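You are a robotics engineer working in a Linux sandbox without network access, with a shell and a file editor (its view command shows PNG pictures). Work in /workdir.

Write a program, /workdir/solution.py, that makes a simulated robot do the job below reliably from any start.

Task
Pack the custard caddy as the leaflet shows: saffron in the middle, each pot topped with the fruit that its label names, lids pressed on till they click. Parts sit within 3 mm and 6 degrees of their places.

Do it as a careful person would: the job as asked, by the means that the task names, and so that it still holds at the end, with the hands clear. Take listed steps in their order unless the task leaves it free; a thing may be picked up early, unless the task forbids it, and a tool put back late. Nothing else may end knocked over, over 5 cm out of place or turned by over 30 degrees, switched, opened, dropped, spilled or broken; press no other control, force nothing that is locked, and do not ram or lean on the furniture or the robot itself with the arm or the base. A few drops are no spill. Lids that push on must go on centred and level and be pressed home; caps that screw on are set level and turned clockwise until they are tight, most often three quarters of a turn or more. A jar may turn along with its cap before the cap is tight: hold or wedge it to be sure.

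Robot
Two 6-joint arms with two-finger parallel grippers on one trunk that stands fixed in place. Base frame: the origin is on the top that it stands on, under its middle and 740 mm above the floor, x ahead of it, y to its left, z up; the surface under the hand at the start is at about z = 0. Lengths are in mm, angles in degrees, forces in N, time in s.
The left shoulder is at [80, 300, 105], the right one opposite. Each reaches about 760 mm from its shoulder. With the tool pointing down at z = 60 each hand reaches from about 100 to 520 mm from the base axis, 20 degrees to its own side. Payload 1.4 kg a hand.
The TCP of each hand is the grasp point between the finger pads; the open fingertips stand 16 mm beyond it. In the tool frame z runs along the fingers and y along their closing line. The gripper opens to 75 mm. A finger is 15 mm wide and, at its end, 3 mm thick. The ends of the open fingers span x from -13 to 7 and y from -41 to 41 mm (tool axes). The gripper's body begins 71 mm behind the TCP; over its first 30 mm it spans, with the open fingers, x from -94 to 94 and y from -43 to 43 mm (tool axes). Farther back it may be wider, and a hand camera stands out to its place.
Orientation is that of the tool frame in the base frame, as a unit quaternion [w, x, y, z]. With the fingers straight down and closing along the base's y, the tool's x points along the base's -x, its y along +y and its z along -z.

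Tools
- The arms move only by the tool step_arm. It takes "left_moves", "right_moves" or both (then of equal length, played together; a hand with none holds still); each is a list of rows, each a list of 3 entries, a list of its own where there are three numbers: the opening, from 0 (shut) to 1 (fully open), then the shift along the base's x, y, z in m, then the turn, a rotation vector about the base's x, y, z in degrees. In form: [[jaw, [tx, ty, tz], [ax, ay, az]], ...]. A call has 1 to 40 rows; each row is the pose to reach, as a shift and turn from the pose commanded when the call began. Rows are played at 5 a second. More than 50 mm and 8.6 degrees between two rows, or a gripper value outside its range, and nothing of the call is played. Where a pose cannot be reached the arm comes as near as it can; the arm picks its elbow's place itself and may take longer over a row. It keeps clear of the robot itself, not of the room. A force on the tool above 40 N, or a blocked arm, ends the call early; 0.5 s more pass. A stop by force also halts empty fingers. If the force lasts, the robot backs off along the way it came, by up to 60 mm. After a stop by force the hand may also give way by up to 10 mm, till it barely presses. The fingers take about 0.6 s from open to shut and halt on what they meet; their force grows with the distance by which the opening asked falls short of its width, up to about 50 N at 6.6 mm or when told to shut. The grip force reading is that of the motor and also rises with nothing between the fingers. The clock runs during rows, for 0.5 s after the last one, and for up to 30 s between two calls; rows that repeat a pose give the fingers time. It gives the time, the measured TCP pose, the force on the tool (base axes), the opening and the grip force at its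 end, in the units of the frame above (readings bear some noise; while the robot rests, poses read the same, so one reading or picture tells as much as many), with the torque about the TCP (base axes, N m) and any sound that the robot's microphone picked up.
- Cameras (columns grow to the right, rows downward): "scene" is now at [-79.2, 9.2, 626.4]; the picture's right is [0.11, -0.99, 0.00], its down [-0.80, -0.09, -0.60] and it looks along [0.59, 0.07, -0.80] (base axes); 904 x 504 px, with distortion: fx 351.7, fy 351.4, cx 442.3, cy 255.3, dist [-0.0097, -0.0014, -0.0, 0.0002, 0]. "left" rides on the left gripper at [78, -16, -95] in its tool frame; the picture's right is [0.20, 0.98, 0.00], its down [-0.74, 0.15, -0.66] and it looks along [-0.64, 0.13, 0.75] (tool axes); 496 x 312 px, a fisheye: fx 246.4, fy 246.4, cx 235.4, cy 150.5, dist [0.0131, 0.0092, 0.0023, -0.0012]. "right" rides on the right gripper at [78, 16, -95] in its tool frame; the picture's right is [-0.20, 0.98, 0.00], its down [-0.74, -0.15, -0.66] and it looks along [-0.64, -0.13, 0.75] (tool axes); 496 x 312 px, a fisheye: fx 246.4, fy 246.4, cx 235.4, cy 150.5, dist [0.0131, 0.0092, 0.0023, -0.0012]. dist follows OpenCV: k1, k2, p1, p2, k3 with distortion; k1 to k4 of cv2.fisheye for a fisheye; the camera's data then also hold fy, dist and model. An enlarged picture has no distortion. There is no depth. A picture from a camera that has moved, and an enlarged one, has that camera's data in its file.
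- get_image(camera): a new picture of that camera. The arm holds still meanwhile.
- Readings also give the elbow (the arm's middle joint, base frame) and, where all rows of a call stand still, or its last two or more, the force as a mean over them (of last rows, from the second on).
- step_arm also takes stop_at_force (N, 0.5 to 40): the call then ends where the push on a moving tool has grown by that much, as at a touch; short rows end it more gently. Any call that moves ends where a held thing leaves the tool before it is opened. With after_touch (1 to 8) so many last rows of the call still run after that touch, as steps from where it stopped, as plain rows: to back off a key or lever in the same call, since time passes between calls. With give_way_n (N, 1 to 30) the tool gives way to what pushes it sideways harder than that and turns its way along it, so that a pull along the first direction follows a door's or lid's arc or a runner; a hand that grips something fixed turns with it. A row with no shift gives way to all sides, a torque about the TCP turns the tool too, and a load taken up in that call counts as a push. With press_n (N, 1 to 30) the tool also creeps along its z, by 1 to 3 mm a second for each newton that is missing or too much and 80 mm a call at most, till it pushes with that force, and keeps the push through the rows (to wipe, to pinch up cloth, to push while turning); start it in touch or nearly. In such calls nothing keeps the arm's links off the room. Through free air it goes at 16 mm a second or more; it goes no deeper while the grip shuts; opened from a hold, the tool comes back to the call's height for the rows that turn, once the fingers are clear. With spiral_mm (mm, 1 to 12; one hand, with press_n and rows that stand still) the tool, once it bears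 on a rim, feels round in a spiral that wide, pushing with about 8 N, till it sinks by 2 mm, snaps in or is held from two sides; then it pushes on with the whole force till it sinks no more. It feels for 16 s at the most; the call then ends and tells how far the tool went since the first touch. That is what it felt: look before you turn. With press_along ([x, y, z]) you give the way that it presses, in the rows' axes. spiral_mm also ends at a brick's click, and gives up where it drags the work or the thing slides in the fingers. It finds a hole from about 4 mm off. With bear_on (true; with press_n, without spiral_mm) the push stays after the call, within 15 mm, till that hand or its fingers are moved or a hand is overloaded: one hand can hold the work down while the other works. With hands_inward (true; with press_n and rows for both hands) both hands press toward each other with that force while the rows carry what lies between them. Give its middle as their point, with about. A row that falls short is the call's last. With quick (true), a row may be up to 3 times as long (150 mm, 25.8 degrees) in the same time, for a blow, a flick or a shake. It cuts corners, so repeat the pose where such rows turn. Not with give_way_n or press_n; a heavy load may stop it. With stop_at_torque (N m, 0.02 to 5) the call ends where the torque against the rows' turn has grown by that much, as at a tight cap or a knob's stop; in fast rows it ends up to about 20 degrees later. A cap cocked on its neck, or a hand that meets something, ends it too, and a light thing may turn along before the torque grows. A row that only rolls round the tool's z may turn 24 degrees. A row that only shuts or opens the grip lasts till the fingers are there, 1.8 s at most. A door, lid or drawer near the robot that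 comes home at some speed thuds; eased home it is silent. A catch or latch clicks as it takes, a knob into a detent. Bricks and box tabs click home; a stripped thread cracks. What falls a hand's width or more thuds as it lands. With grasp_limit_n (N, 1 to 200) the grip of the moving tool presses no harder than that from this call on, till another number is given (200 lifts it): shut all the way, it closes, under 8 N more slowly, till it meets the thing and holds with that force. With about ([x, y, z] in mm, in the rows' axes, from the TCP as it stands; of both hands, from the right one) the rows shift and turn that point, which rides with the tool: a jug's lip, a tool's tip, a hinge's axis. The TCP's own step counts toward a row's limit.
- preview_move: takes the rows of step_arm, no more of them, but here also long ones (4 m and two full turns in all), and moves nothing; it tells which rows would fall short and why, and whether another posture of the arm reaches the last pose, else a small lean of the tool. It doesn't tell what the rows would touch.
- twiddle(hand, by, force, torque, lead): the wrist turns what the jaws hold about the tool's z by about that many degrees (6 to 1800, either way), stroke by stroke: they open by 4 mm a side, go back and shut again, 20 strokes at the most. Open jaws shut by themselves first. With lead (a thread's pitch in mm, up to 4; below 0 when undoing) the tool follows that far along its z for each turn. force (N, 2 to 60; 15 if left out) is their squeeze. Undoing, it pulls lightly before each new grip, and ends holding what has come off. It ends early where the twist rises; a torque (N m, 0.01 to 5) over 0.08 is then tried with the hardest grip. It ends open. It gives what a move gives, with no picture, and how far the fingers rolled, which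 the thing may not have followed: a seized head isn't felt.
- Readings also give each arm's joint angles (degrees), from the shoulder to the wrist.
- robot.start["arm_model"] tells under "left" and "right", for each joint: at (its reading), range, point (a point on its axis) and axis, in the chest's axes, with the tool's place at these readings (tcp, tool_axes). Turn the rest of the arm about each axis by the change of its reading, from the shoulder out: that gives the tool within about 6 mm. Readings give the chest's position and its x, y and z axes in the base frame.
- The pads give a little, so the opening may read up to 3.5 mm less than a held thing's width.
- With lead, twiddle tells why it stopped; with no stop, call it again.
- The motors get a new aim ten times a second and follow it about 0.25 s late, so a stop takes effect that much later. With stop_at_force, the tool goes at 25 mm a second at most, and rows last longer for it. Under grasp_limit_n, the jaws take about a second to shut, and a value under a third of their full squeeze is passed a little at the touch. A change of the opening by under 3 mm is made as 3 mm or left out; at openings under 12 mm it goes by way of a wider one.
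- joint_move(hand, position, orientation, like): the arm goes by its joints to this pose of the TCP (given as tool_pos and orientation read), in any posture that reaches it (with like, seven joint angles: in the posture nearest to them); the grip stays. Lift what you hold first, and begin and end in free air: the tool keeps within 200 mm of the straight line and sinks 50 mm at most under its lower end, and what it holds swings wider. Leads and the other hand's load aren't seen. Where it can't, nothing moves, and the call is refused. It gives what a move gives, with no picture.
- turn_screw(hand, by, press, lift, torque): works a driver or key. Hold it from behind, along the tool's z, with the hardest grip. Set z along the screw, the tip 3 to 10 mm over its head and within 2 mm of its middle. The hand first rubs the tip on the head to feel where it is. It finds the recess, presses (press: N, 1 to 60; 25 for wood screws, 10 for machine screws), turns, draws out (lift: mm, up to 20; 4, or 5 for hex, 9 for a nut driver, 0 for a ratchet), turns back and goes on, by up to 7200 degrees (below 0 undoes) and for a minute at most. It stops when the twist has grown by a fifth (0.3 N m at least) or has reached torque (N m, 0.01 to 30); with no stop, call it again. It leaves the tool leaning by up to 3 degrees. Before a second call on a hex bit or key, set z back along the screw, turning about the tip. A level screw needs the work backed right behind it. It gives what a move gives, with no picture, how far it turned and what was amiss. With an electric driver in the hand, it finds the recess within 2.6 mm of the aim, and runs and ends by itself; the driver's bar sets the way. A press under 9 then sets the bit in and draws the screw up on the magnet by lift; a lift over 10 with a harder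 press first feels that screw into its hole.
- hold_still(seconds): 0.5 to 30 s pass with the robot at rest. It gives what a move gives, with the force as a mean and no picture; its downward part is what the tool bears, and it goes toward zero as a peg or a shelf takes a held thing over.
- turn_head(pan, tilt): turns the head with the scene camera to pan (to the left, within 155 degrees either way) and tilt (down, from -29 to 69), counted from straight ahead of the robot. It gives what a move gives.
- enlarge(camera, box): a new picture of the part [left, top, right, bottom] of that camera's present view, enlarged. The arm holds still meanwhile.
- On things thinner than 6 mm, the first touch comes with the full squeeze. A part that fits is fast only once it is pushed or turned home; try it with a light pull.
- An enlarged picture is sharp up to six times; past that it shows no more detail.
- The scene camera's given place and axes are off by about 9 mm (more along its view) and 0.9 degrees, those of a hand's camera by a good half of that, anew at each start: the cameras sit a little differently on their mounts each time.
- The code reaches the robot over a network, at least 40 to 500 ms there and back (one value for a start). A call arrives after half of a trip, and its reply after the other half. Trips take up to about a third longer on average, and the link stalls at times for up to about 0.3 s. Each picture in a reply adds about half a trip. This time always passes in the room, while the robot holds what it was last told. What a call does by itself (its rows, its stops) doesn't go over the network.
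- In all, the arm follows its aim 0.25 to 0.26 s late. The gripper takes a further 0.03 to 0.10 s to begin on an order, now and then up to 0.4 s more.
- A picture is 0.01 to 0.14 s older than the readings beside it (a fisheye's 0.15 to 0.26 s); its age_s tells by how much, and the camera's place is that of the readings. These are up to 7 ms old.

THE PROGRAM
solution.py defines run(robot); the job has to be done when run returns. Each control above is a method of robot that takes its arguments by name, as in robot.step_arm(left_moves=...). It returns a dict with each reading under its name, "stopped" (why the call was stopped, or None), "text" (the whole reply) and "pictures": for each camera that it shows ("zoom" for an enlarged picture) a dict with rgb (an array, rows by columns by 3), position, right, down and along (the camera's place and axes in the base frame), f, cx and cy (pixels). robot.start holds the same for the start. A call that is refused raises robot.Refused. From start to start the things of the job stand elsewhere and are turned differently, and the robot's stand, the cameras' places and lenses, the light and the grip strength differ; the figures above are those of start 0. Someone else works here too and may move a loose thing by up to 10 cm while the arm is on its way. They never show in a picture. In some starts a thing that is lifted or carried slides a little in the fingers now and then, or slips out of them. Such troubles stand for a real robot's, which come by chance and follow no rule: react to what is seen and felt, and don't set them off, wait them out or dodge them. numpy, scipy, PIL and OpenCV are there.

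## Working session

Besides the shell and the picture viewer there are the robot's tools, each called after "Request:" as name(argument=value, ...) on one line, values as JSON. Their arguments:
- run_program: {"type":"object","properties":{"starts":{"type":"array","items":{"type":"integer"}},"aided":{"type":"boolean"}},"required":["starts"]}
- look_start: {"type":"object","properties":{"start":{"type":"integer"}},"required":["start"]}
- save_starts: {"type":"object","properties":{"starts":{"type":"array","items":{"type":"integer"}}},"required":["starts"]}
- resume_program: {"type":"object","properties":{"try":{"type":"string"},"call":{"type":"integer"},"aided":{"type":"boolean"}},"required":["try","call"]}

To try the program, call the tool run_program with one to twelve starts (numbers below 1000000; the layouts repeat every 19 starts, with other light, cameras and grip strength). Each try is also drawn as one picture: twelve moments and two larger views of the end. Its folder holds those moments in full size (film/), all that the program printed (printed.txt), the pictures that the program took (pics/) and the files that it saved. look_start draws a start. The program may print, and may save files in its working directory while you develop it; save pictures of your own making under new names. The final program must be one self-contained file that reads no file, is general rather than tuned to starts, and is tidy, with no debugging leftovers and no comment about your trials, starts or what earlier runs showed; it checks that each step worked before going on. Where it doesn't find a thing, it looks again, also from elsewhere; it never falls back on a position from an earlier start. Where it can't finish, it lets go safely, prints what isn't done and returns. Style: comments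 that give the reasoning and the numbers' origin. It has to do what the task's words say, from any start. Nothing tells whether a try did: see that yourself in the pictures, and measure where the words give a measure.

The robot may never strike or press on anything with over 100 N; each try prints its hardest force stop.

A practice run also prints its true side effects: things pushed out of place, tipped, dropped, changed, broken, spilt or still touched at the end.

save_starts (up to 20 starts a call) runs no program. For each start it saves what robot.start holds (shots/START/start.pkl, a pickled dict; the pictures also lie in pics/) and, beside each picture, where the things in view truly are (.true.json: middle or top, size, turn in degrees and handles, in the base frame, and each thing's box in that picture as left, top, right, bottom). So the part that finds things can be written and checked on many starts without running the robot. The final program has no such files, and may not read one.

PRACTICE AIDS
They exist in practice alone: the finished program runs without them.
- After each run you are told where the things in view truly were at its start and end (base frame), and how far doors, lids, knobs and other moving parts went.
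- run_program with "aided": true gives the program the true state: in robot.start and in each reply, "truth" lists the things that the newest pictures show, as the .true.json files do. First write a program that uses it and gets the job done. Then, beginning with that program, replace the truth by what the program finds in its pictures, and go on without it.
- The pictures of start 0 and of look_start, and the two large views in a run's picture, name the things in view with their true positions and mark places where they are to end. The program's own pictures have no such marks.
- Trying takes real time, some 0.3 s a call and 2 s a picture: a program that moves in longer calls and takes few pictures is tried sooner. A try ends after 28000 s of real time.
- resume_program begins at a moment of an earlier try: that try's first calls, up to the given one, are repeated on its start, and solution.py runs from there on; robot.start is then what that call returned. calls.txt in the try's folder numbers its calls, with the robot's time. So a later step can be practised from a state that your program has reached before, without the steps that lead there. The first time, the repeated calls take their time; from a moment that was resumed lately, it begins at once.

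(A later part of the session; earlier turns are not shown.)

```bash
cd /workdir && cat src/70_survey.py src/80_plan.py
```

```text
# ---------------------------------------------------------------------------
# Finding everything with the scene camera. Its enlarged pictures are redrawn as
# one view straight down from the same eye, in which the table has one scale.
# ---------------------------------------------------------------------------

# The stretch of table that the arms can reach, and a little more (far left and near right).
TABLE = np.array([[640.0, 700, 0], [90, -700, 0]])
MAP_SCALE = 1.5
LOOKING_DOWN = np.stack([-Y, -X, -UP], 1)


def top_view(pictures, camera):
    eye = camera[:3, 3]
    cx, cy = MAP_SCALE * (TABLE[0] - eye)[1::-1]
    size = tuple(int(v) for v in MAP_SCALE * (TABLE[0] - TABLE[1])[1::-1])
    top = np.array([[MAP_SCALE * eye[2], 0, cx], [0, MAP_SCALE * eye[2], cy], [0, 0, 1]])
    rgb = np.zeros((size[1], size[0], 3), np.uint8)
    for p in pictures:
        lens = np.array([[p["f"], 0, p["cx"]], [0, p["f"], p["cy"]], [0, 0, 1]])
        cv2.warpPerspective(np.asarray(p["rgb"]), top @ LOOKING_DOWN.T @ camera[:3, :3] @ np.linalg.inv(lens),
                            size, rgb, borderMode=cv2.BORDER_TRANSPARENT)
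    view = View({"rgb": rgb, "f": top[0, 0], "cx": cx, "cy": cy}, pose(LOOKING_DOWN, eye))
    view.hidden[rgb.max(2) == 0] = 1
    return view


def against_table(view):
    """Each pixel's colour, counted against the white of the table."""
    colours = view.colours(1.5)
    return colours - np.median(colours[::5, ::5][view.hidden[::5, ::5] == 0], 0)


def disc(radius):
    return cv2.getStructuringElement(cv2.MORPH_ELLIPSE, (2 * int(radius) + 1,) * 2)


def coloured(view):
    """Deep shadows can be as yellow as 0.2; the apple's flesh in full light has only 0.17."""
    light, red, yellow = cv2.split(against_table(view))
    mask = (red > 0.17) | (yellow > np.clip(0.15 - 0.25 * light, 0.11, 0.25))
    return (mask & (view.hidden == 0)).astype(np.uint8)


def custard_map(view):
    light, red, yellow = cv2.split(against_table(view))
    return 0.6 * ((yellow > 0.35) & (red < 0.5)).astype(np.float32)


def lid_map(view):
    """The lids are bluer than what lies around them, by about 0.1."""
    blue = -against_table(view)[..., 1:].sum(2)
    around = np.clip(128 + 400 * blue, 0, 255).astype(np.uint8)
    around[cv2.dilate(coloured(view) | view.hidden, disc(4)) > 0] = 128
    return np.clip((blue - (cv2.medianBlur(around, 181) - np.float32(128)) / 400) / 0.06, -0.3, 1)


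def caddy_guesses(view, gaps):
    """The four ways in which the caddy could fill the largest patch of colour with its gaps closed."""
    mask = cv2.medianBlur(cv2.morphologyEx(coloured(view), cv2.MORPH_CLOSE, disc(gaps * MAP_SCALE / 2)), 41)
    depth = cv2.distanceTransform(np.pad(mask, 1), cv2.DIST_L2, 5)[1:-1, 1:-1]
    # The patch's core is free of the smaller things that touch it in the picture.
    count, labels = cv2.connectedComponents((depth >= 0.55 * depth.max()).astype(np.uint8))
    pixels = np.argwhere(labels == labels.flat[np.argmax(depth)])[:, ::-1]
    centre, _, angle = cv2.minAreaRect(view.point_at_height(pixels, 0.7 * CADDY_TOP)[:, :2].astype(np.float32))
    return standing(*centre, 0, (angle + np.arange(4) * 90) * DEG)


def straight_edges(view, z, yaw_range):
    """For each yaw: a frame, and maps of the edges along its y and along its x at height z.

    A map's cell [i, j] lies at (2 i, 2 j) mm in the frame.
    """
    grey = view.colours(1.5)[..., 0].copy()
    plain = 1 - cv2.dilate(coloured(view) | view.hidden, disc(5)).astype(np.float32)
    cells = np.stack(np.meshgrid(np.arange(0.0, 700, 2), np.arange(0.0, 1400, 2), 0.0, indexing="ij"), -1)[:, :, 0]
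    for yaw in yaw_range:
        frame = standing(*TABLE.mean(0)[:2], z, yaw) @ pose(p=(-350, -700, 0))
        at = view.project(place_of(frame, cells)).astype(np.float32)
        level = cv2.remap(grey, at, None, cv2.INTER_LINEAR, borderMode=cv2.BORDER_REPLICATE)
        free = cv2.remap(plain, at, None, cv2.INTER_LINEAR)
        # Sharp lines count, soft shadows and grain don't: bends of the brightness, averaged along them.
        yield frame, *(free * np.tanh(abs(cv2.blur(cv2.Sobel(level, -1, *order, ksize=1), run)) / 0.04)
                       for order, run in (((0, 2), (7, 1)), ((2, 0), (1, 7))))


def find_leaflet(view, caddy):
    """The card's foot is the longest straight line behind the caddy."""
    best = (0.0, None)
    for frame, lines, _ in straight_edges(view, 0, np.arange(-14, 14.1, 0.7) * DEG):
        lines = cv2.blur(lines, (int(Leaflet.solid.half[1]), 1), borderType=cv2.BORDER_CONSTANT)
        lines[:int(place_of(inv(frame), caddy[:3, 3])[0] + 110) // 2] = 0
        i, j = np.unravel_index(np.argmax(lines), lines.shape)
        if lines[i, j] > best[0]:
            best = lines[i, j], frame @ pose(rot_about(Y, Leaflet.lean), (2 * i, 2 * j, 0))
    return [Thing(Leaflet, best[1])] if best[0] > 0.4 else []


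def find_boards(view):
    """The boards are as white as the table; their four sides are sought together."""
    long, short = (int(h) for h in Board.solid.half[:2])
    found = []
    for frame, along_y, along_x in straight_edges(view, 7, np.arange(-16, 16.1, 1) * DEG):
        along_y, along_x = cv2.dilate(along_y, np.ones((3, 1))), cv2.dilate(along_x, np.ones((1, 3)))
        along_y, along_x = cv2.blur(along_y, (long, 1)), cv2.blur(along_x, (1, short))
        total = sum(np.roll(along_y, k * short // 2, 0) + np.roll(along_x, k * long // 2, 1) for k in (-1, 1)) / 4
        for _ in range(2):
            i, j = np.unravel_index(np.argmax(total), total.shape)
            found.append((total[i, j], frame @ standing(2 * i, 2 * j, -7, 90 * DEG)))
            total[:, max(j - long, 0):j + long] = 0
    boards = []
    for score, T in sorted(found, key=lambda f: -f[0]):
        if score > 0.3 and len(boards) < 2 and all(norm(b.middle - T[:3, 3]) > 240 for b in boards):
            boards.append(Thing(Board, T))
    return boards


def lift_needed(part, T, supports):
    """How far a part must rise to lie on the table and the given boxes, not in or over them."""
    points = place_of(T, part.hull.cloud)
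    floor = np.zeros(len(points))
    for thing in supports:
        solid = thing.shape.solid
        over = np.all(abs(place_of(inv(thing.pose), points) - solid.middle)[:, :2] < solid.half[:2] - 2, 1)
        floor[over] = np.maximum(floor[over], 2 * solid.half[2])
    return (floor - points[:, 2]).max()


def laid_down(part, T, eye, supports):
    """The pose slid along the line of sight until the part rests on something."""
    sight = eye - place_of(T, part.solid.middle)
    for _ in range(3):
        T = shifted(T, sight / sight[2] * lift_needed(part, T, supports))
    return T


def resting_guesses(part, view, point, supports, rests):
    """Poses that put a part on the line of sight to a point; at a board's edge it may lean."""
    middle, leans = view.point_at_height(view.project(point), part.solid.middle[2] + 5), [np.eye(3)]
    for thing in [] if part.rolls else supports:
        local = place_of(inv(thing.pose), middle) - thing.shape.solid.middle
        beyond = abs(local[:2]) - thing.shape.solid.half[:2]
        # The edge bears the part somewhere between its middle and its rim.
        slant = np.arcsin(min(2 * thing.shape.solid.half[2] / (1.6 * part.solid.half[0]), 0.6))
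        for k in np.flatnonzero((beyond > -12) & (beyond.max() < 2 * part.solid.half[0])):
            leans.append(rot(slant * np.sign(local[k]) * np.cross(UP, thing.pose[:3, k])))
    return np.array([laid_down(part, pose(lean @ R, middle - lean @ R @ part.solid.middle), view.eye, supports)
                     for lean in leans for R in rests])


def overlap(view, part, T, patch):
    """Intersection over union of a part's silhouette and a patch (a convex polygon of pixels)."""
    outline = cv2.convexHull(view.project(place_of(T, part.hull.cloud)).astype(np.float32))
    common = cv2.intersectConvexConvex(outline, patch)[0]
    return common / (cv2.contourArea(outline) + cv2.contourArea(patch) - common)


def likeness(view, tint, part, T):
    """How well the hues of the faces that show agree with the picture, from 0 to 1."""
    hull = part.hull
    sight = unit(place_of(inv(T), view.eye) - hull.centres)
    weights = hull.areas * np.maximum(np.sum(sight * hull.planes[:, :3], 1), 0)
    pixels = view.project(place_of(T, 0.85 * hull.centres + 0.15 * part.solid.middle))
    weights = weights * view.shows(pixels)
    seen = cv2.remap(tint, pixels[None].astype(np.float32), None, cv2.INTER_LINEAR)[0]
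    wanted = hull.colours[:, 1:]
    misfit = norm(seen - wanted) / (0.06 + 0.3 * norm(wanted))
    return weights @ np.exp(-0.5 * misfit ** 2) / (weights.sum() + 1e-9)


def find_large(part, count, view, evidence, supports):
    """Pots or lids: fitted at the peaks of a map, each hiding what it explains from the next.

    They are sought upright first, and only if some are missing in any attitude.
    """
    found, small = [], dict(dsize=None, fx=1 / 3, fy=1 / 3, interpolation=cv2.INTER_AREA)
    for rests, spots in ((part.rests[:1], 6), (part.rests[1:], 2)):
        left = evidence.copy()
        for _ in range(count + 6):
            smooth = cv2.GaussianBlur(cv2.resize(left * (view.hidden == 0), **small), (0, 0), 5 * MAP_SCALE)
            if len(found) == count or smooth.max() < 0.4:
                break
            peak = 3 * np.array(np.unravel_index(np.argmax(smooth), smooth.shape)[::-1]) + 1
            cv2.circle(left, peak.tolist(), int(18 * MAP_SCALE), 0, -1)
            guesses = resting_guesses(part, view, view.point_at_height(peak, 0), supports, rests)
            best = fit(part, shifted(guesses[:, None], ring(7, 0, spots)), view,
                       lambda T: part.lying_leeway(T, 5, 7))
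            if best.score > 0.47 and best.shown > 0.5:
                found.append(Thing(part, laid_down(part, best.pose, view.eye, supports)))
                view.hide(place_of(found[-1].pose, part.hull.cloud), 1.5)
    return found


def find_small(parts, view, supports):
    """Each patch of colour is tried as each part; the best matches are handed out first."""
    tint = against_table(view)[..., 1:].copy()
    mask = cv2.morphologyEx(coloured(view), cv2.MORPH_OPEN, disc(4 * MAP_SCALE))
    patches = [cv2.convexHull(c).astype(np.float32)
               for c in cv2.findContours(mask, cv2.RETR_EXTERNAL, cv2.CHAIN_APPROX_SIMPLE)[0]]
    matches = []
    for k, patch in enumerate(patches):
        moments = cv2.moments(patch)
        point = view.point_at_height(np.array([moments["m10"], moments["m01"]]) / moments["m00"], 0)
        for part in parts:
            def worth(T):
                return overlap(view, part, T, patch) * likeness(view, tint, part, T)
            guesses = sorted(resting_guesses(part, view, point, supports, part.rests), key=worth)[-5:]
            if worth(guesses[-1]) > 0.1:
                fits = [fit(part, T, view, part.lying_leeway(T, 3, 10)) for T in guesses]
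                matches += [(f.score * worth(f.pose), k, part, f.pose) for f in fits]
    found, used = [], set()
    for value, k, part, T in sorted(matches, key=lambda m: -m[0]):
        if value > 0.1 and not {k, part} & used:
            used |= {k, part}
            found.append(Thing(part, laid_down(part, T, view.eye, supports)))
    return found


class Head:
    """The scene camera. The head is turned once and stays so, and so its calibration holds.

    The caddy stands flat on the table and shows its pose to a fraction of a millimetre. The
    frame used from then on is the one in which it first stood where this camera saw it.
    """

    def __init__(self, robot):
        robot.turn_head(pan=0, tilt=56)
        self.lens = Lens(robot, "scene")
        self.camera = camera_pose(robot.get_image(camera="scene")["pictures"]["scene"])
        self.calibrated = False

    def tiles(self):
        """Eight enlargements that cover the table at about 2 pixels a millimetre."""
        pixels = self.lens.pixels(self.camera, block(TABLE[1] + 60 * Y, TABLE[0] - 60 * Y + 40 * UP, 2000))
        low, high = np.maximum(pixels.min(0), 0), np.minimum(pixels.max(0), self.lens.size)
        step = (high - low) / (4, 2)
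        return [self.lens.enlarge(low + step * k - 2, low + step * k + step + 2)
                for k in np.stack(grid(range(4), range(2)), 1)]

    def find_caddy(self, tiles, shape, earlier):
        """It is sought where it last stood, then by its colour, then so across the grey of lids."""
        view = top_view(tiles, self.camera)
        for guesses in earlier + [caddy_guesses(view, gaps) for gaps in (0, 60)]:
            found = fit(shape, guesses, view, freedom((6, 6, 4), (0.5, 0.5, 3)), tries=2)
            if found.score > 0.4:
                break
        else:
            raise Trouble("the caddy isn't in view")
        close = View(self.lens.picture(self.camera, place_of(found.pose, 1.1 * shape.solid.cloud)), self.camera)
        seen = fit(shape, found.pose, close, freedom(3, 0.7)).pose
        x, y, _ = close.point_at_height(close.project(seen[:3, 3]), 0)
        T = standing(x, y, 0, yaw_of(seen))
        if not self.calibrated:
            self.camera, self.calibrated = T @ inv(seen) @ self.camera, True
        return T


# ---------------------------------------------------------------------------
# Choosing a hand, a grip and where to set a part down. Costs have no unit; an
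# easy carry costs about 4.
# ---------------------------------------------------------------------------

FINGERTIP = 16.5
# How far back from a grip the hand looks at a part, and how far it rises afterwards.
LOOK_FAR, LOOK_NEAR, LIFT = 95.0, 48.0, 40.0
RELAY_COST = 9.0
HEADINGS, LEANS = np.arange(0, 360, 15), np.arange(-180, 180, 7.5)
# On the table a part may be let go this far from level (degrees): all of them then rock back.
TILTS = np.arange(-4, 5) * 7.5


def backed(tool, distance):
    return tool @ pose(p=-distance * UP)


def tilt_cost(degrees):
    return (degrees / 7.5) ** 2


def effort(model, tools, opening, things, taking=False, strict=True, least_room=1.2):
    """A cost for each tool pose, infinite where the hand can't work.

    It grows with the lean of the hand, with the slope of the closing line, near the joints'
    limits and near other things. The hand leaves straight up; when `taking` it comes in along
    its fingers. Plans are `strict`, which leaves a reserve for how the grip turns out.
    """
    shape, tools = tools.shape[:-2], tools.reshape(-1, 4, 4)
    cost = np.full(len(tools), np.inf)
    lean, slope = np.pi - tilt_of(tools), abs(np.arcsin(tools[:, 2, 1]))
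    k = np.flatnonzero((lean < (53 if strict else 65) * DEG) & (slope < 37 * DEG))
    if len(k):
        way = [tools[k], shifted(tools[k], 20 * UP), shifted(tools[k], LIFT * UP)]
        way = np.array(way + [backed(tools[k], d) for d in (20, LOOK_NEAR, LOOK_FAR) if taking])
        slack = model.slack(way).min(0) + (0 if strict else 3 * DEG)
        k, way, slack = k[slack > 0], way[:, slack > 0], slack[slack > 0]
    if len(k):
        points = hand_points(opening, model.mount)
        room = np.minimum(clearance(way, points, things), own_room(model, way, points)).min(0)
        cost[k] = np.where(room > least_room, (lean[k] / (24 * DEG)) ** 2 + (slope[k] / (12 * DEG)) ** 2
                           + 3 * np.exp(-slack / (7 * DEG)) + 8 * np.exp(-room / 3.5), np.inf)
    return cost.reshape(shape)


class Hold:
    """A way to hold a part, with its grips (tool poses in the part's frame) by heading and lean.

    The fingers close on `width` with `force`, around the point `height` up the part's axis,
    and their tips reach `reach` past it. They come in `spare` wider than the part, and open by
    `play` to let it go, `drop` above its seat.
    """

    def __init__(self, part, spare, raised, least_room, width, force, height, reach, play, drop, headings=HEADINGS):
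        self.width, self.force, self.play, self.drop, self.least_room = width, force, play, drop, least_room
        self.opening, self.allowed = min(width + spare, FULL_OPENING), np.isin(HEADINGS, headings)
        axes = tool_axes(HEADINGS[:, None] * DEG, LEANS * DEG)
        # From the side the part is gripped about its middle, from below as far past that.
        middle = part.solid.middle[2]
        point = (middle + (height + raised - middle) * np.cos(LEANS * DEG))[:, None] * UP
        self.grips = pose(axes, point - (FINGERTIP - reach) * axes[..., 2])

    def taking(self, model, T, things):
        cost = np.full(self.grips.shape[:2], np.inf)
        cost[self.allowed] = effort(model, T @ self.grips[self.allowed], self.opening, things,
                                    taking=True, least_room=self.least_room)
        return cost

    def leaving(self, model, goal, things):
        tools = shifted(goal.pose, self.drop * UP * goal.final) @ self.grips
        cost = effort(model, tools, self.width + self.play, things)
        if goal.any_spin:
            cost = np.broadcast_to(cost.min(0), cost.shape)
        if not goal.final:
            cost = np.min([np.roll(cost, round(tilt / 7.5), 1) + tilt_cost(tilt) for tilt in TILTS], 0)
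        return cost


def holds(part, *sizes):
    """The usual hold first; for tight places, fingers nearly shut, higher up, and at last brushing."""
    return [Hold(part, *fit_in, *sizes)
            for fit_in in ((20, 0, 1.2), (8, 0, 1.2), (8, 3, 1.2), (8, 6, 1.2), (6, 3, -1.5))]


# Fruit dents from 7 N on, and at 15 N a lid goes 3 mm out of round. The apple is taken by its
# flat ends; opened that wide the fingers would wedge in the pot's mouth, so it is let go above it.
# Pots and tin are pushed a little past their seats, which the soft arm takes up.
#                     width, force, height, reach, play, drop
HOLDS = {TIN: holds(TIN, 36, 20, 33, 7, 12, -1.5),
         POT: holds(POT, 56, 20, 37, 12, 12, -1.5),
         LID: holds(LID, 59, 4, 16, 10, 10, 2.5),
         BANANA: holds(BANANA, 29, 3, 10, 4.5, 4.5, 1.5),
         GRAPE: holds(GRAPE, 23, 3, 11, 5.5, 7, 1),
         STRAWBERRY: holds(STRAWBERRY, 30, 3, 14.5, 5.5, 5, 1.5),
         APPLE: holds(APPLE, 36, 3, 11.5, 3, 6, 5, (90, 270))}


class Goal:
    """Where a part is to be left: its seat if `final`, else a stop on the way."""

    def __init__(self, T, any_spin, final=False):
        self.pose, self.any_spin, self.final = T, any_spin, final


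class Move:
    """One carry; its cost includes that of the carries that have to follow."""

    def __init__(self, cost=np.inf, arm=None, hold=None, grip=None, goal=None):
        self.cost, self.arm, self.hold, self.grip, self.goal = cost, arm, hold, grip, goal

    def __lt__(self, other):
        return self.cost < other.cost


def free_spots(things, near):
    """A few flat places with room for a part and a hand, the nearest first."""
    x, y = grid(np.arange(180.0, 481, 15), np.arange(-480.0, 481, 15))
    spots, room = np.stack([x, y, 0 * x], 1), np.full(len(x), np.inf)
    for thing in things:
        local = place_of(inv(thing.pose), spots + 5 * UP)
        if thing.shape is Board:
            beyond = (abs(local[:, :2]) - Board.solid.half[:2]).max(1)
            spots[beyond < 0, 2] = 2 * Board.solid.half[2]
            room = np.minimum(room, abs(beyond) + 20)
        else:
            room = np.minimum(room, thing.shape.solid.distance(local))
    chosen = []
    for k in np.argsort(norm(spots - near) + 3 * np.maximum(75 - room, 0)):
        if room[k] > 52 and len(chosen) < 6 and all(norm(spots[k] - s) > 90 for s in chosen):
            chosen.append(spots[k])
    return chosen


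def resting(part, R, spot):
    """Poses with these attitudes that have the part's middle over a spot and its lowest point on it."""
    lowest = (R[..., 2, :] @ part.hull.cloud.T).min(-1)
    return pose(R, spot - R @ part.solid.middle * [1, 1, 0] - lowest[..., None] * UP)


def plan(arms, thing, hold, seat, things):
    """The best next Move that brings a thing to its seat, or nearer to that.

    Set down on the way, a part can be stood up, turned, gripped anew or handed to the other
    arm. Where it can't be stood up at once, it is first laid on its side in a better direction.
    """
    part, options = thing.shape, []

    def offer(goal, further):
        options.append((goal, [further + hold.leaving(arm.model, goal, things) for arm in arms]))

    def taking(T):
        return [hold.taking(arm.model, T, things) for arm in arms]

    def best(costs):
        totals = [(a + b, arm, goal) for goal, leaving in options for a, b, arm in zip(costs, leaving, arms)]
        total, arm, goal = min(totals, key=lambda t: t[0].min())
        return Move(total.min(), arm, hold, hold.grips.reshape(-1, 4, 4)[np.argmin(total)], goal)

    first = taking(thing.pose)
    if np.min(first) == np.inf:
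        return Move()
    offer(seat, 0.0)
    spots = free_spots(things, (thing.middle + 2 * seat.pose[:3, 3]) / 3)
    stages = [(UPRIGHT[None] if seat.any_spin else yaws(8), RELAY_COST + 3)]
    if tilt_of(thing.pose) > 45 * DEG:
        stages.append((yaws(8, ON_SIDE), np.inf))
    for attitudes, good_enough in stages:
        if best(first).cost < good_enough:
            break
        for stop in [T for spot in spots for T in resting(part, attitudes, spot)]:
            further = RELAY_COST + best(taking(stop)).cost
            if further + 1 < best(first).cost:
                offer(Goal(stop, seat.any_spin), further)
    return best(first)


def way_to_leave(model, load, goal, things):
    """The pose in which to leave a held part at a goal, given how it sits in the fingers."""
    part, hold = load.thing.shape, load.hold
    spins = np.arange(0, 360, 5) if goal.any_spin else np.array([0] if goal.final else [-10, 0, 10])
    poses, more = goal.pose @ pose(rot_about(UP, spins * DEG)), 0.0
    if not goal.final:
        lowest = place_of(goal.pose, part.hull.cloud)[:, 2].min()
        spot = np.r_[place_of(goal.pose, part.solid.middle)[:2], lowest]
        closing = (poses @ inv(load.grasp))[:, :3, 1]
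        poses = resting(part, rot(TILTS[:, None, None] * DEG * closing) @ poses[:, :3, :3], spot)
        more = tilt_cost(TILTS)[:, None]
    tools = shifted(poses, hold.drop * UP * goal.final) @ inv(load.grasp)
    cost = more + effort(model, tools, hold.width + hold.play, things, strict=False, least_room=-1.5)
    return poses.reshape(-1, 4, 4)[np.argmin(cost)] if cost.min() < np.inf else None
```

```bash
cd /workdir && cat src/90_job.py
```

```text
# ---------------------------------------------------------------------------
# The job.
# ---------------------------------------------------------------------------

FRUITS = {"apple": APPLE, "banana": BANANA, "strawberry": STRAWBERRY, "grape": GRAPE}
# The leaflet draws the apple's skin and the strawberry's tip toward the caddy's +y.
DRAWN_YAW = {APPLE: 0.0, STRAWBERRY: 90 * DEG}
NEEDED = {TIN: 1, POT: 4, LID: 4, **{fruit: 1 for fruit in FRUITS.values()}}
# The robot itself ends a call at 40 N.
PRESS_FORCES = (12, 17, 21, 24, 27, 30, 33, 36)


def seat_in_caddy(part, well):
    x, y = WELLS.get(well, (0, 0))
    z = {TIN: 0, POT: 0, LID: SHOULDER}.get(part, CUSTARD_TOP)
    return standing(x, y, WELL_FLOOR + z, DRAWN_YAW.get(part, 0.0))


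def log(*a):
    pass


class Load:
    """A thing in the fingers. `grasp` is its pose in the tool's frame, `taken` that at the grip."""

    def __init__(self, thing, hold, grasp, opening):
        self.thing, self.hold, self.grasp, self.taken, self.opening = thing, hold, grasp, grasp, opening


class Job:
    def __init__(self, robot):
        self.robot, self.head = robot, None
        self.arms = [Arm(robot, "left"), Arm(robot, "right")]
        self.caddy, self.fixed, self.loose, self.packed = None, ROBOT_PARTS, [], {}

    # --- what is where ---

    def around(self, *without):
        things = self.fixed + self.loose + [self.caddy] + list(self.packed.values())
        return [t for t in things if t is not None and t not in without]

    @property
    def boards(self):
        return [t for t in self.fixed if t.shape is Board]

    def caddy_shape(self):
        return Caddy([well for part, well in self.packed if part in (TIN, POT)])

    def seat(self, part, well):
        return self.caddy.pose @ seat_in_caddy(part, well)

    def over_caddy(self, thing):
        return Caddy.solid.distance(place_of(inv(self.caddy.pose), thing.middle) * [1, 1, 0]) < 1

    def move_caddy(self, T):
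        for thing in filter(self.over_caddy, self.loose):
            thing.pose = T @ inv(self.caddy.pose) @ thing.pose
        self.caddy = Thing(Caddy, T)
        for (part, well), thing in self.packed.items():
            thing.pose = self.seat(part, well)

    def hide_packed(self, view):
        for thing in self.packed.values():
            view.hide(place_of(thing.pose, thing.shape.hull.cloud), 1.5)
        return view

    def survey(self):
        self.head = self.head or Head(self.robot)
        tiles = self.head.tiles()
        self.move_caddy(self.head.find_caddy(tiles, self.caddy_shape(), [self.caddy.pose] if self.caddy else []))
        view = top_view(tiles, self.head.camera)
        leaflet = find_leaflet(view, self.caddy.pose)
        for thing in leaflet:
            view.hide(thing.cloud, 6)
        self.fixed = ROBOT_PARTS + leaflet + find_boards(view)
        # Against the caddy's own colours nothing can be told from here; what lay on it is kept.
        self.loose = list(filter(self.over_caddy, self.loose))
        known = self.loose + list(self.packed.values())
        for thing in [self.caddy] + known:
            view.hide(thing.cloud, 2)
        missing = {part: count - sum(t.shape is part for t in known) for part, count in NEEDED.items()}
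        self.loose += find_large(POT, missing[POT], view, custard_map(view), self.boards)
        small = [part for part in (TIN, *FRUITS.values()) if missing[part]]
        self.loose += find_small(small + [LEMON], view, self.boards)
        self.loose += find_large(LID, missing[LID], view, lid_map(view), self.boards)
        log("survey", self)

    def sight_caddy(self, arm, shift, turn, tries=2):
        """The caddy as this arm's camera sees it now, past what is packed and what is held."""
        T = self.caddy.pose
        view = self.hide_packed(arm.look(place_of(T, block((-110, -115, CADDY_TOP), (110, 110, CADDY_TOP + 0.1), 30))))
        for thing in self.loose:
            view.hide(place_of(thing.pose, thing.shape.hull.cloud), 1.5)
        found = fit(self.caddy_shape(), T, view, freedom(shift, turn, lever=view.eye - T[:3, 3]), tries)
        log("caddy", view, self.caddy_shape(), found, T)
        if found.score < 0.45:
            raise Trouble("the caddy isn't where it was")
        return found.pose

    def follow_caddy(self, arm):
        """Takes the caddy to be where the hand sees it, so that the arm's own errors cancel."""
        self.move_caddy(self.sight_caddy(arm, 2, 0.6))

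    def calibrate(self, arm):
        """Finds the camera's place from the fingers, and the arm's errors from eight views of the caddy."""
        view = arm.look(place_of(arm.tool, finger_points(arm.opening)[:72]))
        view.camera, view.hidden = np.eye(4), 0 * view.hidden
        guess = inv(arm.model.mount)
        fingers = fit(Fingers(arm.opening), guess, view, freedom(6, 0.5, lever=-guess[:3, 3]), tries=4)
        sightings = []
        while len(sightings) < 8:
            tools = outlooks(arm.model, self.caddy.middle, [240, 320])
            room = clearance(tools, hand_points(arm.jaw, arm.model.mount), self.around())
            tools = tools[(room > 39) & (tools[:, 2, 3] > 130)]
            joints = arm.model.joints_for(tools)
            # Each view is as unlike the earlier ones as can be; the inner joints count for more.
            novelty = [norm((joints - q) * [2, 1.5, 1.5, 1, 1, 0.5]) for q, _ in sightings]
            self.travel(arm, tools[np.argmax(np.min(novelty, 0) if novelty else arm.model.slack(tools))])
            seen = self.sight_caddy(arm, *((8, 3, 4) if len(sightings) < 2 else (3, 0.8)))
            sightings.append((arm.q, self.caddy.pose @ inv(seen) @ arm.camera))
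            arm.model = arm.model.calibrated(sightings, fingers if fingers.score > 0.5 else None)
        arm.calibrated = True
        log("calibrated", arm, fingers, sightings)

    # --- getting about ---

    def check(self, arm, went_through):
        """After a move: the load is still there, and nothing stopped the arm."""
        load = arm.load
        if load:
            load.thing.pose = arm.tool @ load.grasp
            if arm.opening < load.opening - 6:
                arm.load = None
                self.loose.remove(load.thing)
                log("slip", arm, load)
                raise Trouble("the %s slipped out of the fingers" % load.thing.shape.name)
        if not went_through:
            raise Trouble("the %s arm was stopped: %s" % (arm.side, arm.reply["stopped"]))

    def go(self, arm, joints):
        points, held = hand_points(max(arm.jaw, arm.opening), arm.model.mount), arm.load and arm.load.thing
        if held:
            points = np.vstack([points, place_of(arm.load.grasp, held.shape.solid.cloud)])
        path, margin = way_between(arm.model, arm.q, joints, points, self.around(held))
        log("way", margin)
        self.check(arm, arm.follow(path, CARRY_PACE if held else FREE_PACE))

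    def travel(self, arm, tool):
        for other in self.arms:
            if other is not arm:
                self.park(other)
        self.go(arm, arm.model.joints_for(tool))

    def park(self, arm):
        if abs(arm.q - REST[arm.side]).max() > 4 * DEG:
            self.go(arm, REST[arm.side])

    # --- measuring parts with a hand's camera ---

    def look_at(self, arm, thing, margin):
        """A close View. The hand's shadow spoils the hues, so any change of colour counts as an edge."""
        view = arm.look(thing.middle + BALL * (norm(thing.shape.solid.half[1:]) + margin))
        view.plain = False
        return view

    def inspect(self, arm, thing, wide):
        """Measures a loose thing. Its height is known the better over the caddy."""
        part, height = thing.shape, 0.7 if self.over_caddy(thing) else 2.0
        view = self.look_at(arm, thing, 22 if wide else 8)
        guesses = thing.pose[None]
        if wide and not self.over_caddy(thing):
            rests = part.rests[:1] if part.spins and tilt_of(thing.pose) < 45 * DEG else part.rests
            guesses = np.concatenate([guesses, resting_guesses(part, view, thing.middle, self.boards, rests)])
            view.plain = True
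        found = fit(part, guesses, view, lambda T: part.lying_leeway(T, *((4, 8) if wide else (1.5, 3)), height), tries=2)
        log("inspect", view, part, found, thing.pose)
        if not found.is_real(view):
            self.loose.remove(thing)
            raise Trouble("the %s isn't where it was" % part.name)
        thing.pose = found.pose

    def check_grasp(self, arm):
        """Measures how the held part sits in the fingers: as it did before, unless it has slid."""
        load, part = arm.load, arm.load.thing.shape
        view = self.look_at(arm, load.thing, 7)
        guess, axes = arm.tool @ load.taken, arm.tool[:3, :3]
        shape = part
        if part in (BANANA, LID):
            shape = Squeezed(part, load.taken[1, :3], min((arm.opening + 0.5) / load.hold.width, 1))
        found = fit(shape, guess, view, part.leeway(guess, (0.7, 0.7, 0.7), (1, 2.5, 1.5), axes), tries=2)
        slid = fit(shape, guess, view, part.leeway(guess, (3, 1.5, 5), (2, 8, 4), axes), tries=4)
        log("slid", found.score, slid.score)
        if slid.score > found.score + 0.1:
            found, load.taken = slid, inv(arm.tool) @ slid.pose
        log("in hand", view, part, found, guess, shape)
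        if not found.is_real(view):
            raise Trouble("the %s doesn't sit in the fingers as it should" % part.name)
        load.thing.pose, load.grasp = found.pose, inv(arm.tool) @ found.pose

    def home_in(self, arm, look, wanted, within):
        """Corrects until a picture agrees as well, for the joints have play that the readings don't show."""
        for _ in range(4):
            arm.settle(wanted(), within)
            look()
            if arm.miss(wanted()) < 1.3 * within:
                break

    # --- taking a part ---

    def plan(self, thing, well):
        part, move = thing.shape, Move()
        for hold in HOLDS[part]:
            for any_spin in (False, True) if part in DRAWN_YAW else (True,):
                if move.cost == np.inf:
                    move = plan(self.arms, thing, hold, Goal(self.seat(part, well), any_spin, True), self.around(thing))
        return move

    def approach(self, thing, well, move):
        """Looks at a thing from the planned side and thinks again, until the plan stands."""
        for _ in range(3):
            arm = move.arm
            arm.jaw = move.hold.opening
            self.travel(arm, backed(thing.pose @ move.grip, LOOK_FAR))
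            self.inspect(arm, thing, True)
            earlier, move = move, self.plan(thing, well)
            if move.cost == np.inf:
                raise Trouble("the %s can't be gripped" % thing.shape.name)
            turn = norm(step_between(arm.tool, thing.pose @ move.grip)[3:])
            if move.arm is arm and turn < 30 * DEG:
                break
        return move

    def take(self, thing, move):
        arm, hold, part = move.arm, move.hold, thing.shape
        arm.jaw = hold.opening
        self.travel(arm, backed(thing.pose @ move.grip, LOOK_NEAR))
        if self.over_caddy(thing):
            self.follow_caddy(arm)
        self.inspect(arm, thing, False)
        # Aim with the fingertips just short of the part, so that the last stretch is a short one.
        tool = thing.pose @ move.grip
        overlap = FINGERTIP - place_of(inv(move.grip), part.hull.cloud)[:, 2].min()
        arm.settle(backed(tool, min(overlap + 4, LOOK_NEAR)), 1.5 if hold is HOLDS[part][0] else 1.0)
        self.check(arm, arm.glide(tool))
        if arm.miss(tool) > 5:
            raise Trouble("something is in the fingers' way at the %s" % part.name)
        self.home_in(arm, lambda: self.inspect(arm, thing, False), lambda: thing.pose @ move.grip, 1.8)
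        log("before grip", arm, thing.pose @ move.grip, thing)
        arm.set_jaw(0, grasp_limit_n=hold.force)
        log("gripped", arm, thing)
        if not -7 < arm.opening - hold.width < 4:
            arm.set_jaw(hold.opening)
            raise Trouble("the fingers missed the %s" % part.name)
        # The fingers have pushed the part to the middle between them.
        grasp = inv(arm.tool) @ thing.pose
        grasp = shifted(grasp, -Y * place_of(grasp, place_of(move.grip, 10 * UP))[1])
        arm.load = Load(thing, hold, grasp, arm.opening)
        self.check(arm, arm.rise(LIFT))
        self.check_grasp(arm)

    # --- leaving it ---

    def leaving_pose(self, arm, goal):
        T = way_to_leave(arm.model, arm.load, goal, self.around(arm.load.thing))
        if T is None:
            raise Trouble("the %s can't be put there from this grip" % arm.load.thing.shape.name)
        return T

    def let_go(self, arm):
        """Fingers that can't open freely are wedged, and would carry the work off: they try higher up."""
        load = arm.load
        for _ in range(3):
            arm.set_jaw(max(load.opening, load.hold.width) + load.hold.play)
            log("opened", arm.opening - arm.jaw)
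            if arm.opening > arm.jaw - 1.2:
                break
            arm.set_jaw(0)
            arm.rise(4)
        else:
            arm.set_jaw(load.hold.width + 2)
        arm.load = None
        self.check(arm, arm.rise(LIFT))

    def set_down(self, arm, goal):
        load, T = arm.load, self.leaving_pose(arm, goal)
        self.travel(arm, shifted(T, 25 * UP) @ inv(load.grasp))
        self.check(arm, arm.glide(T @ inv(load.grasp)))
        self.let_go(arm)
        load.thing.pose = goal.pose if load.thing.shape.spins or tilt_of(inv(goal.pose) @ T) > DEG else T

    def release_height(self, load, seat):
        """For a fruit, the least at which the opened fingers miss the pot even if the hand sinks by 2.5 mm."""
        heights = load.hold.drop + np.arange(0, 8, 0.5)
        tools = shifted(seat, (heights - 2.5)[:, None] * UP) @ inv(load.grasp)
        clear = clearance(tools, finger_points(load.hold.width + load.hold.play), self.packed.values()) > 1
        return heights[np.argmax(clear) if clear.any() else -1]

    def insert(self, arm, well, any_spin):
        """Brings the load over its seat, aims from two heights, lowers it and lets go."""
        load, part = arm.load, arm.load.thing.shape
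        seat = inv(self.caddy.pose) @ self.leaving_pose(arm, Goal(self.seat(part, well), any_spin, True))
        # How far above its seat the part first meets something. A lid has to pass over the fruit, too.
        entry = {TIN: CADDY_TOP - WELL_FLOOR, POT: CADDY_TOP - WELL_FLOOR, LID: RIM - SHOULDER}.get(part, RIM - CUSTARD_TOP)
        hover = entry + (34 if part is LID else 15)

        def tool(height):
            return shifted(self.caddy.pose @ seat, height * UP) @ inv(load.grasp)

        def aim():
            self.check_grasp(arm)
            self.follow_caddy(arm)
            self.leaving_pose(arm, Goal(self.caddy.pose @ seat, False, True))

        self.travel(arm, tool(hover))
        for _ in range(3):
            aim()
            self.check(arm, arm.glide(tool(entry + 4)))
            aim()
            if part in FRUITS.values():
                # Nothing guides a fruit, so it is aimed once more where it is let go.
                drop = self.release_height(load, self.caddy.pose @ seat)
                self.check(arm, arm.glide(tool(drop + 1)))
                self.home_in(arm, lambda: self.follow_caddy(arm), lambda: tool(drop), 0.9)
                log("down", arm, tool(drop), drop)
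                self.check(arm, True)
                return self.let_go(arm)
            arm.settle(tool(entry + 3), 1.0)
            log("above", arm, tool(entry + 3), "")
            self.check(arm, arm.glide(tool(load.hold.drop)))
            log("down", arm, tool(load.hold.drop), "")
            if arm.tool[2, 3] < tool(min(entry - 2, 5))[2, 3]:
                return self.let_go(arm)
            self.check(arm, arm.rise(entry + 10))
        raise Trouble("the %s won't go in" % part.name)

    def misplacement(self, arm, thing, well):
        """How far a part that was just left lies beside its seat and above it, and its tilt."""
        part = thing.shape
        self.follow_caddy(arm)
        seat = self.seat(part, well)
        guess = thing.pose = standing(*seat[:3, 3], yaw_of(thing.pose))
        view = self.look_at(arm, thing, 12)
        # A part that is in its well, or on its pot, can't be far off; a fruit only lies at a known height.
        shift, turn = ((1.5, 1.5, 0.4), (1, 1, 4)) if part in FRUITS.values() else ((0.6, 0.6, 1.5), 0.7)
        found = fit(part, guess, view, part.leeway(guess, shift, turn), tries=3)
        astray = fit(part, guess, view, part.leeway(guess, 3.5, 7), tries=5)
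        log("slid", found.score, astray.score)
        found = astray if astray.score > found.score + 0.1 else found
        log("placed", view, part, found, guess)
        if not found.is_real(view):
            self.loose.remove(thing)
            raise Trouble("the %s isn't in its place" % part.name)
        thing.pose = found.pose
        offset = thing.middle - place_of(seat, part.solid.middle)
        return norm(offset[:2]), offset[2], tilt_of(inv(seat) @ found.pose)

    def press(self, arm, lid):
        """Presses a lid with the shut fingers' tips on the middle of its top; true if it has clicked."""
        axes = tool_axes(*grid(HEADINGS * DEG, np.arange(-30, 46, 7.5) * DEG))
        # A leaning finger touches with the lower corner of its tip.
        corner = np.where(axes[:, 2, :1] < -0.05, 6, np.where(axes[:, 2, :1] > 0.05, -7, 0)) * X + FINGERTIP * UP
        tools = pose(axes, place_of(lid.pose, 2 * LID.solid.middle) - (axes @ corner[..., None])[..., 0])
        cost = effort(arm.model, tools, 0, self.around(lid), strict=False)
        tool = tools[np.argmin(cost + norm(step_between(arm.tool, tools)[:, 3:]))]
        self.travel(arm, shifted(tool, 14 * UP))
        arm.set_jaw(0, grasp_limit_n=10)
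        arm.settle(shifted(tool, 5 * UP), 1.5)
        self.check(arm, arm.glide(tool))
        log("above", arm, tool, "")
        arm.press(PRESS_FORCES)
        log("pressed", arm.clicked, arm.reply["stopped"] or "")
        self.check(arm, arm.rise(LIFT + 15))
        return arm.clicked

    def finish(self, arm, thing, well, attempt):
        """Checks a part that was left at its seat, and presses it if it's a lid; true if it is home."""
        part = thing.shape
        if part is LID and arm.clicked:
            # It has caught as it was set on, so it needs no look, only the press.
            thing.pose = self.seat(part, well)
            return self.press(arm, thing)
        beside, above, tilt = self.misplacement(arm, thing, well)
        # Of the 3 mm allowed, 1 mm is kept for the error in measuring; less after several tries.
        level = tilt < 5 * DEG and above < 4
        if part in FRUITS.values():
            return level and beside < 2 + 0.12 * attempt
        if part is not LID:
            return level and beside < 3
        return level and beside < 3 and (self.press(arm, thing) or self.press(arm, thing))

    def pack(self, part, well):
        """Brings a part to its seat; false if none of its kind can be gripped as things stand."""
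        for attempt in range(8):
            things = [t for t in self.loose if t.shape is part]
            choices = [(self.plan(t, well), t) for t in list(filter(self.over_caddy, things)) or things]
            if not choices:
                raise Trouble("no %s is in sight" % part.name)
            move, thing = min(choices, key=lambda c: c[0].cost)
            if move.cost == np.inf:
                return False
            log("plan", part, well, move, thing)
            move = self.approach(thing, well, move)
            move.arm.clicked = False
            # After a fresh start a part may turn out to be at its seat already.
            if attempt or norm(thing.pose[:3, 3] - self.seat(part, well)[:3, 3]) > 5:
                self.take(thing, move)
                if not move.goal.final:
                    self.set_down(move.arm, move.goal)
                    continue
                self.insert(move.arm, well, move.goal.any_spin)
            if self.finish(move.arm, thing, well, attempt):
                self.loose.remove(thing)
                self.packed[part, well] = thing
                self.move_caddy(self.caddy.pose)
                return True
        raise Trouble("the %s doesn't come to sit right" % part.name)

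    def stages(self):
        """What is left to do, in the leaflet's order. Far wells come first, to save reaching over."""
        def far_first(side):
            return sorted(WELLS, key=lambda well: -norm(self.seat(POT, well)[:3, 3] - FOOT[side]))
        stages = [[(TIN, "middle")], [(POT, well) for well in far_first("left")],
                  [(FRUITS[well], well) for well in far_first("right")], [(LID, well) for well in far_first("right")]]
        stages = [[step for step in stage if step not in self.packed] for stage in stages]
        return [stage for stage in stages if stage]

    def clear_hands(self):
        """Sets down whatever is held, and takes both hands out of the way."""
        for arm in self.arms:
            if abs(arm.q - REST[arm.side]).max() > 4 * DEG:
                arm.rise(max(130 - arm.tool[2, 3], 0) + 1)
            if arm.load:
                thing = arm.load.thing
                for spot in free_spots(self.around(thing), thing.middle):
                    goal = Goal(resting(thing.shape, UPRIGHT, spot), True)
                    if arm.load and way_to_leave(arm.model, arm.load, goal, self.around(thing)) is not None:
                        self.set_down(arm, goal)
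            self.park(arm)

    def pack_all(self):
        while self.stages():
            stage = self.stages()[0]
            if not any(self.pack(*step) for step in stage):
                raise Trouble("the %s can't be gripped" % stage[0][0].name)

    def work(self):
        for _ in range(6):
            try:
                self.clear_hands()
                self.survey()
                for arm in self.arms:
                    if not arm.calibrated:
                        self.calibrate(arm)
                self.pack_all()
                self.clear_hands()
                return
            except Trouble as trouble:
                log("TROUBLE", trouble)
                print("Starting afresh: %s." % trouble)
```

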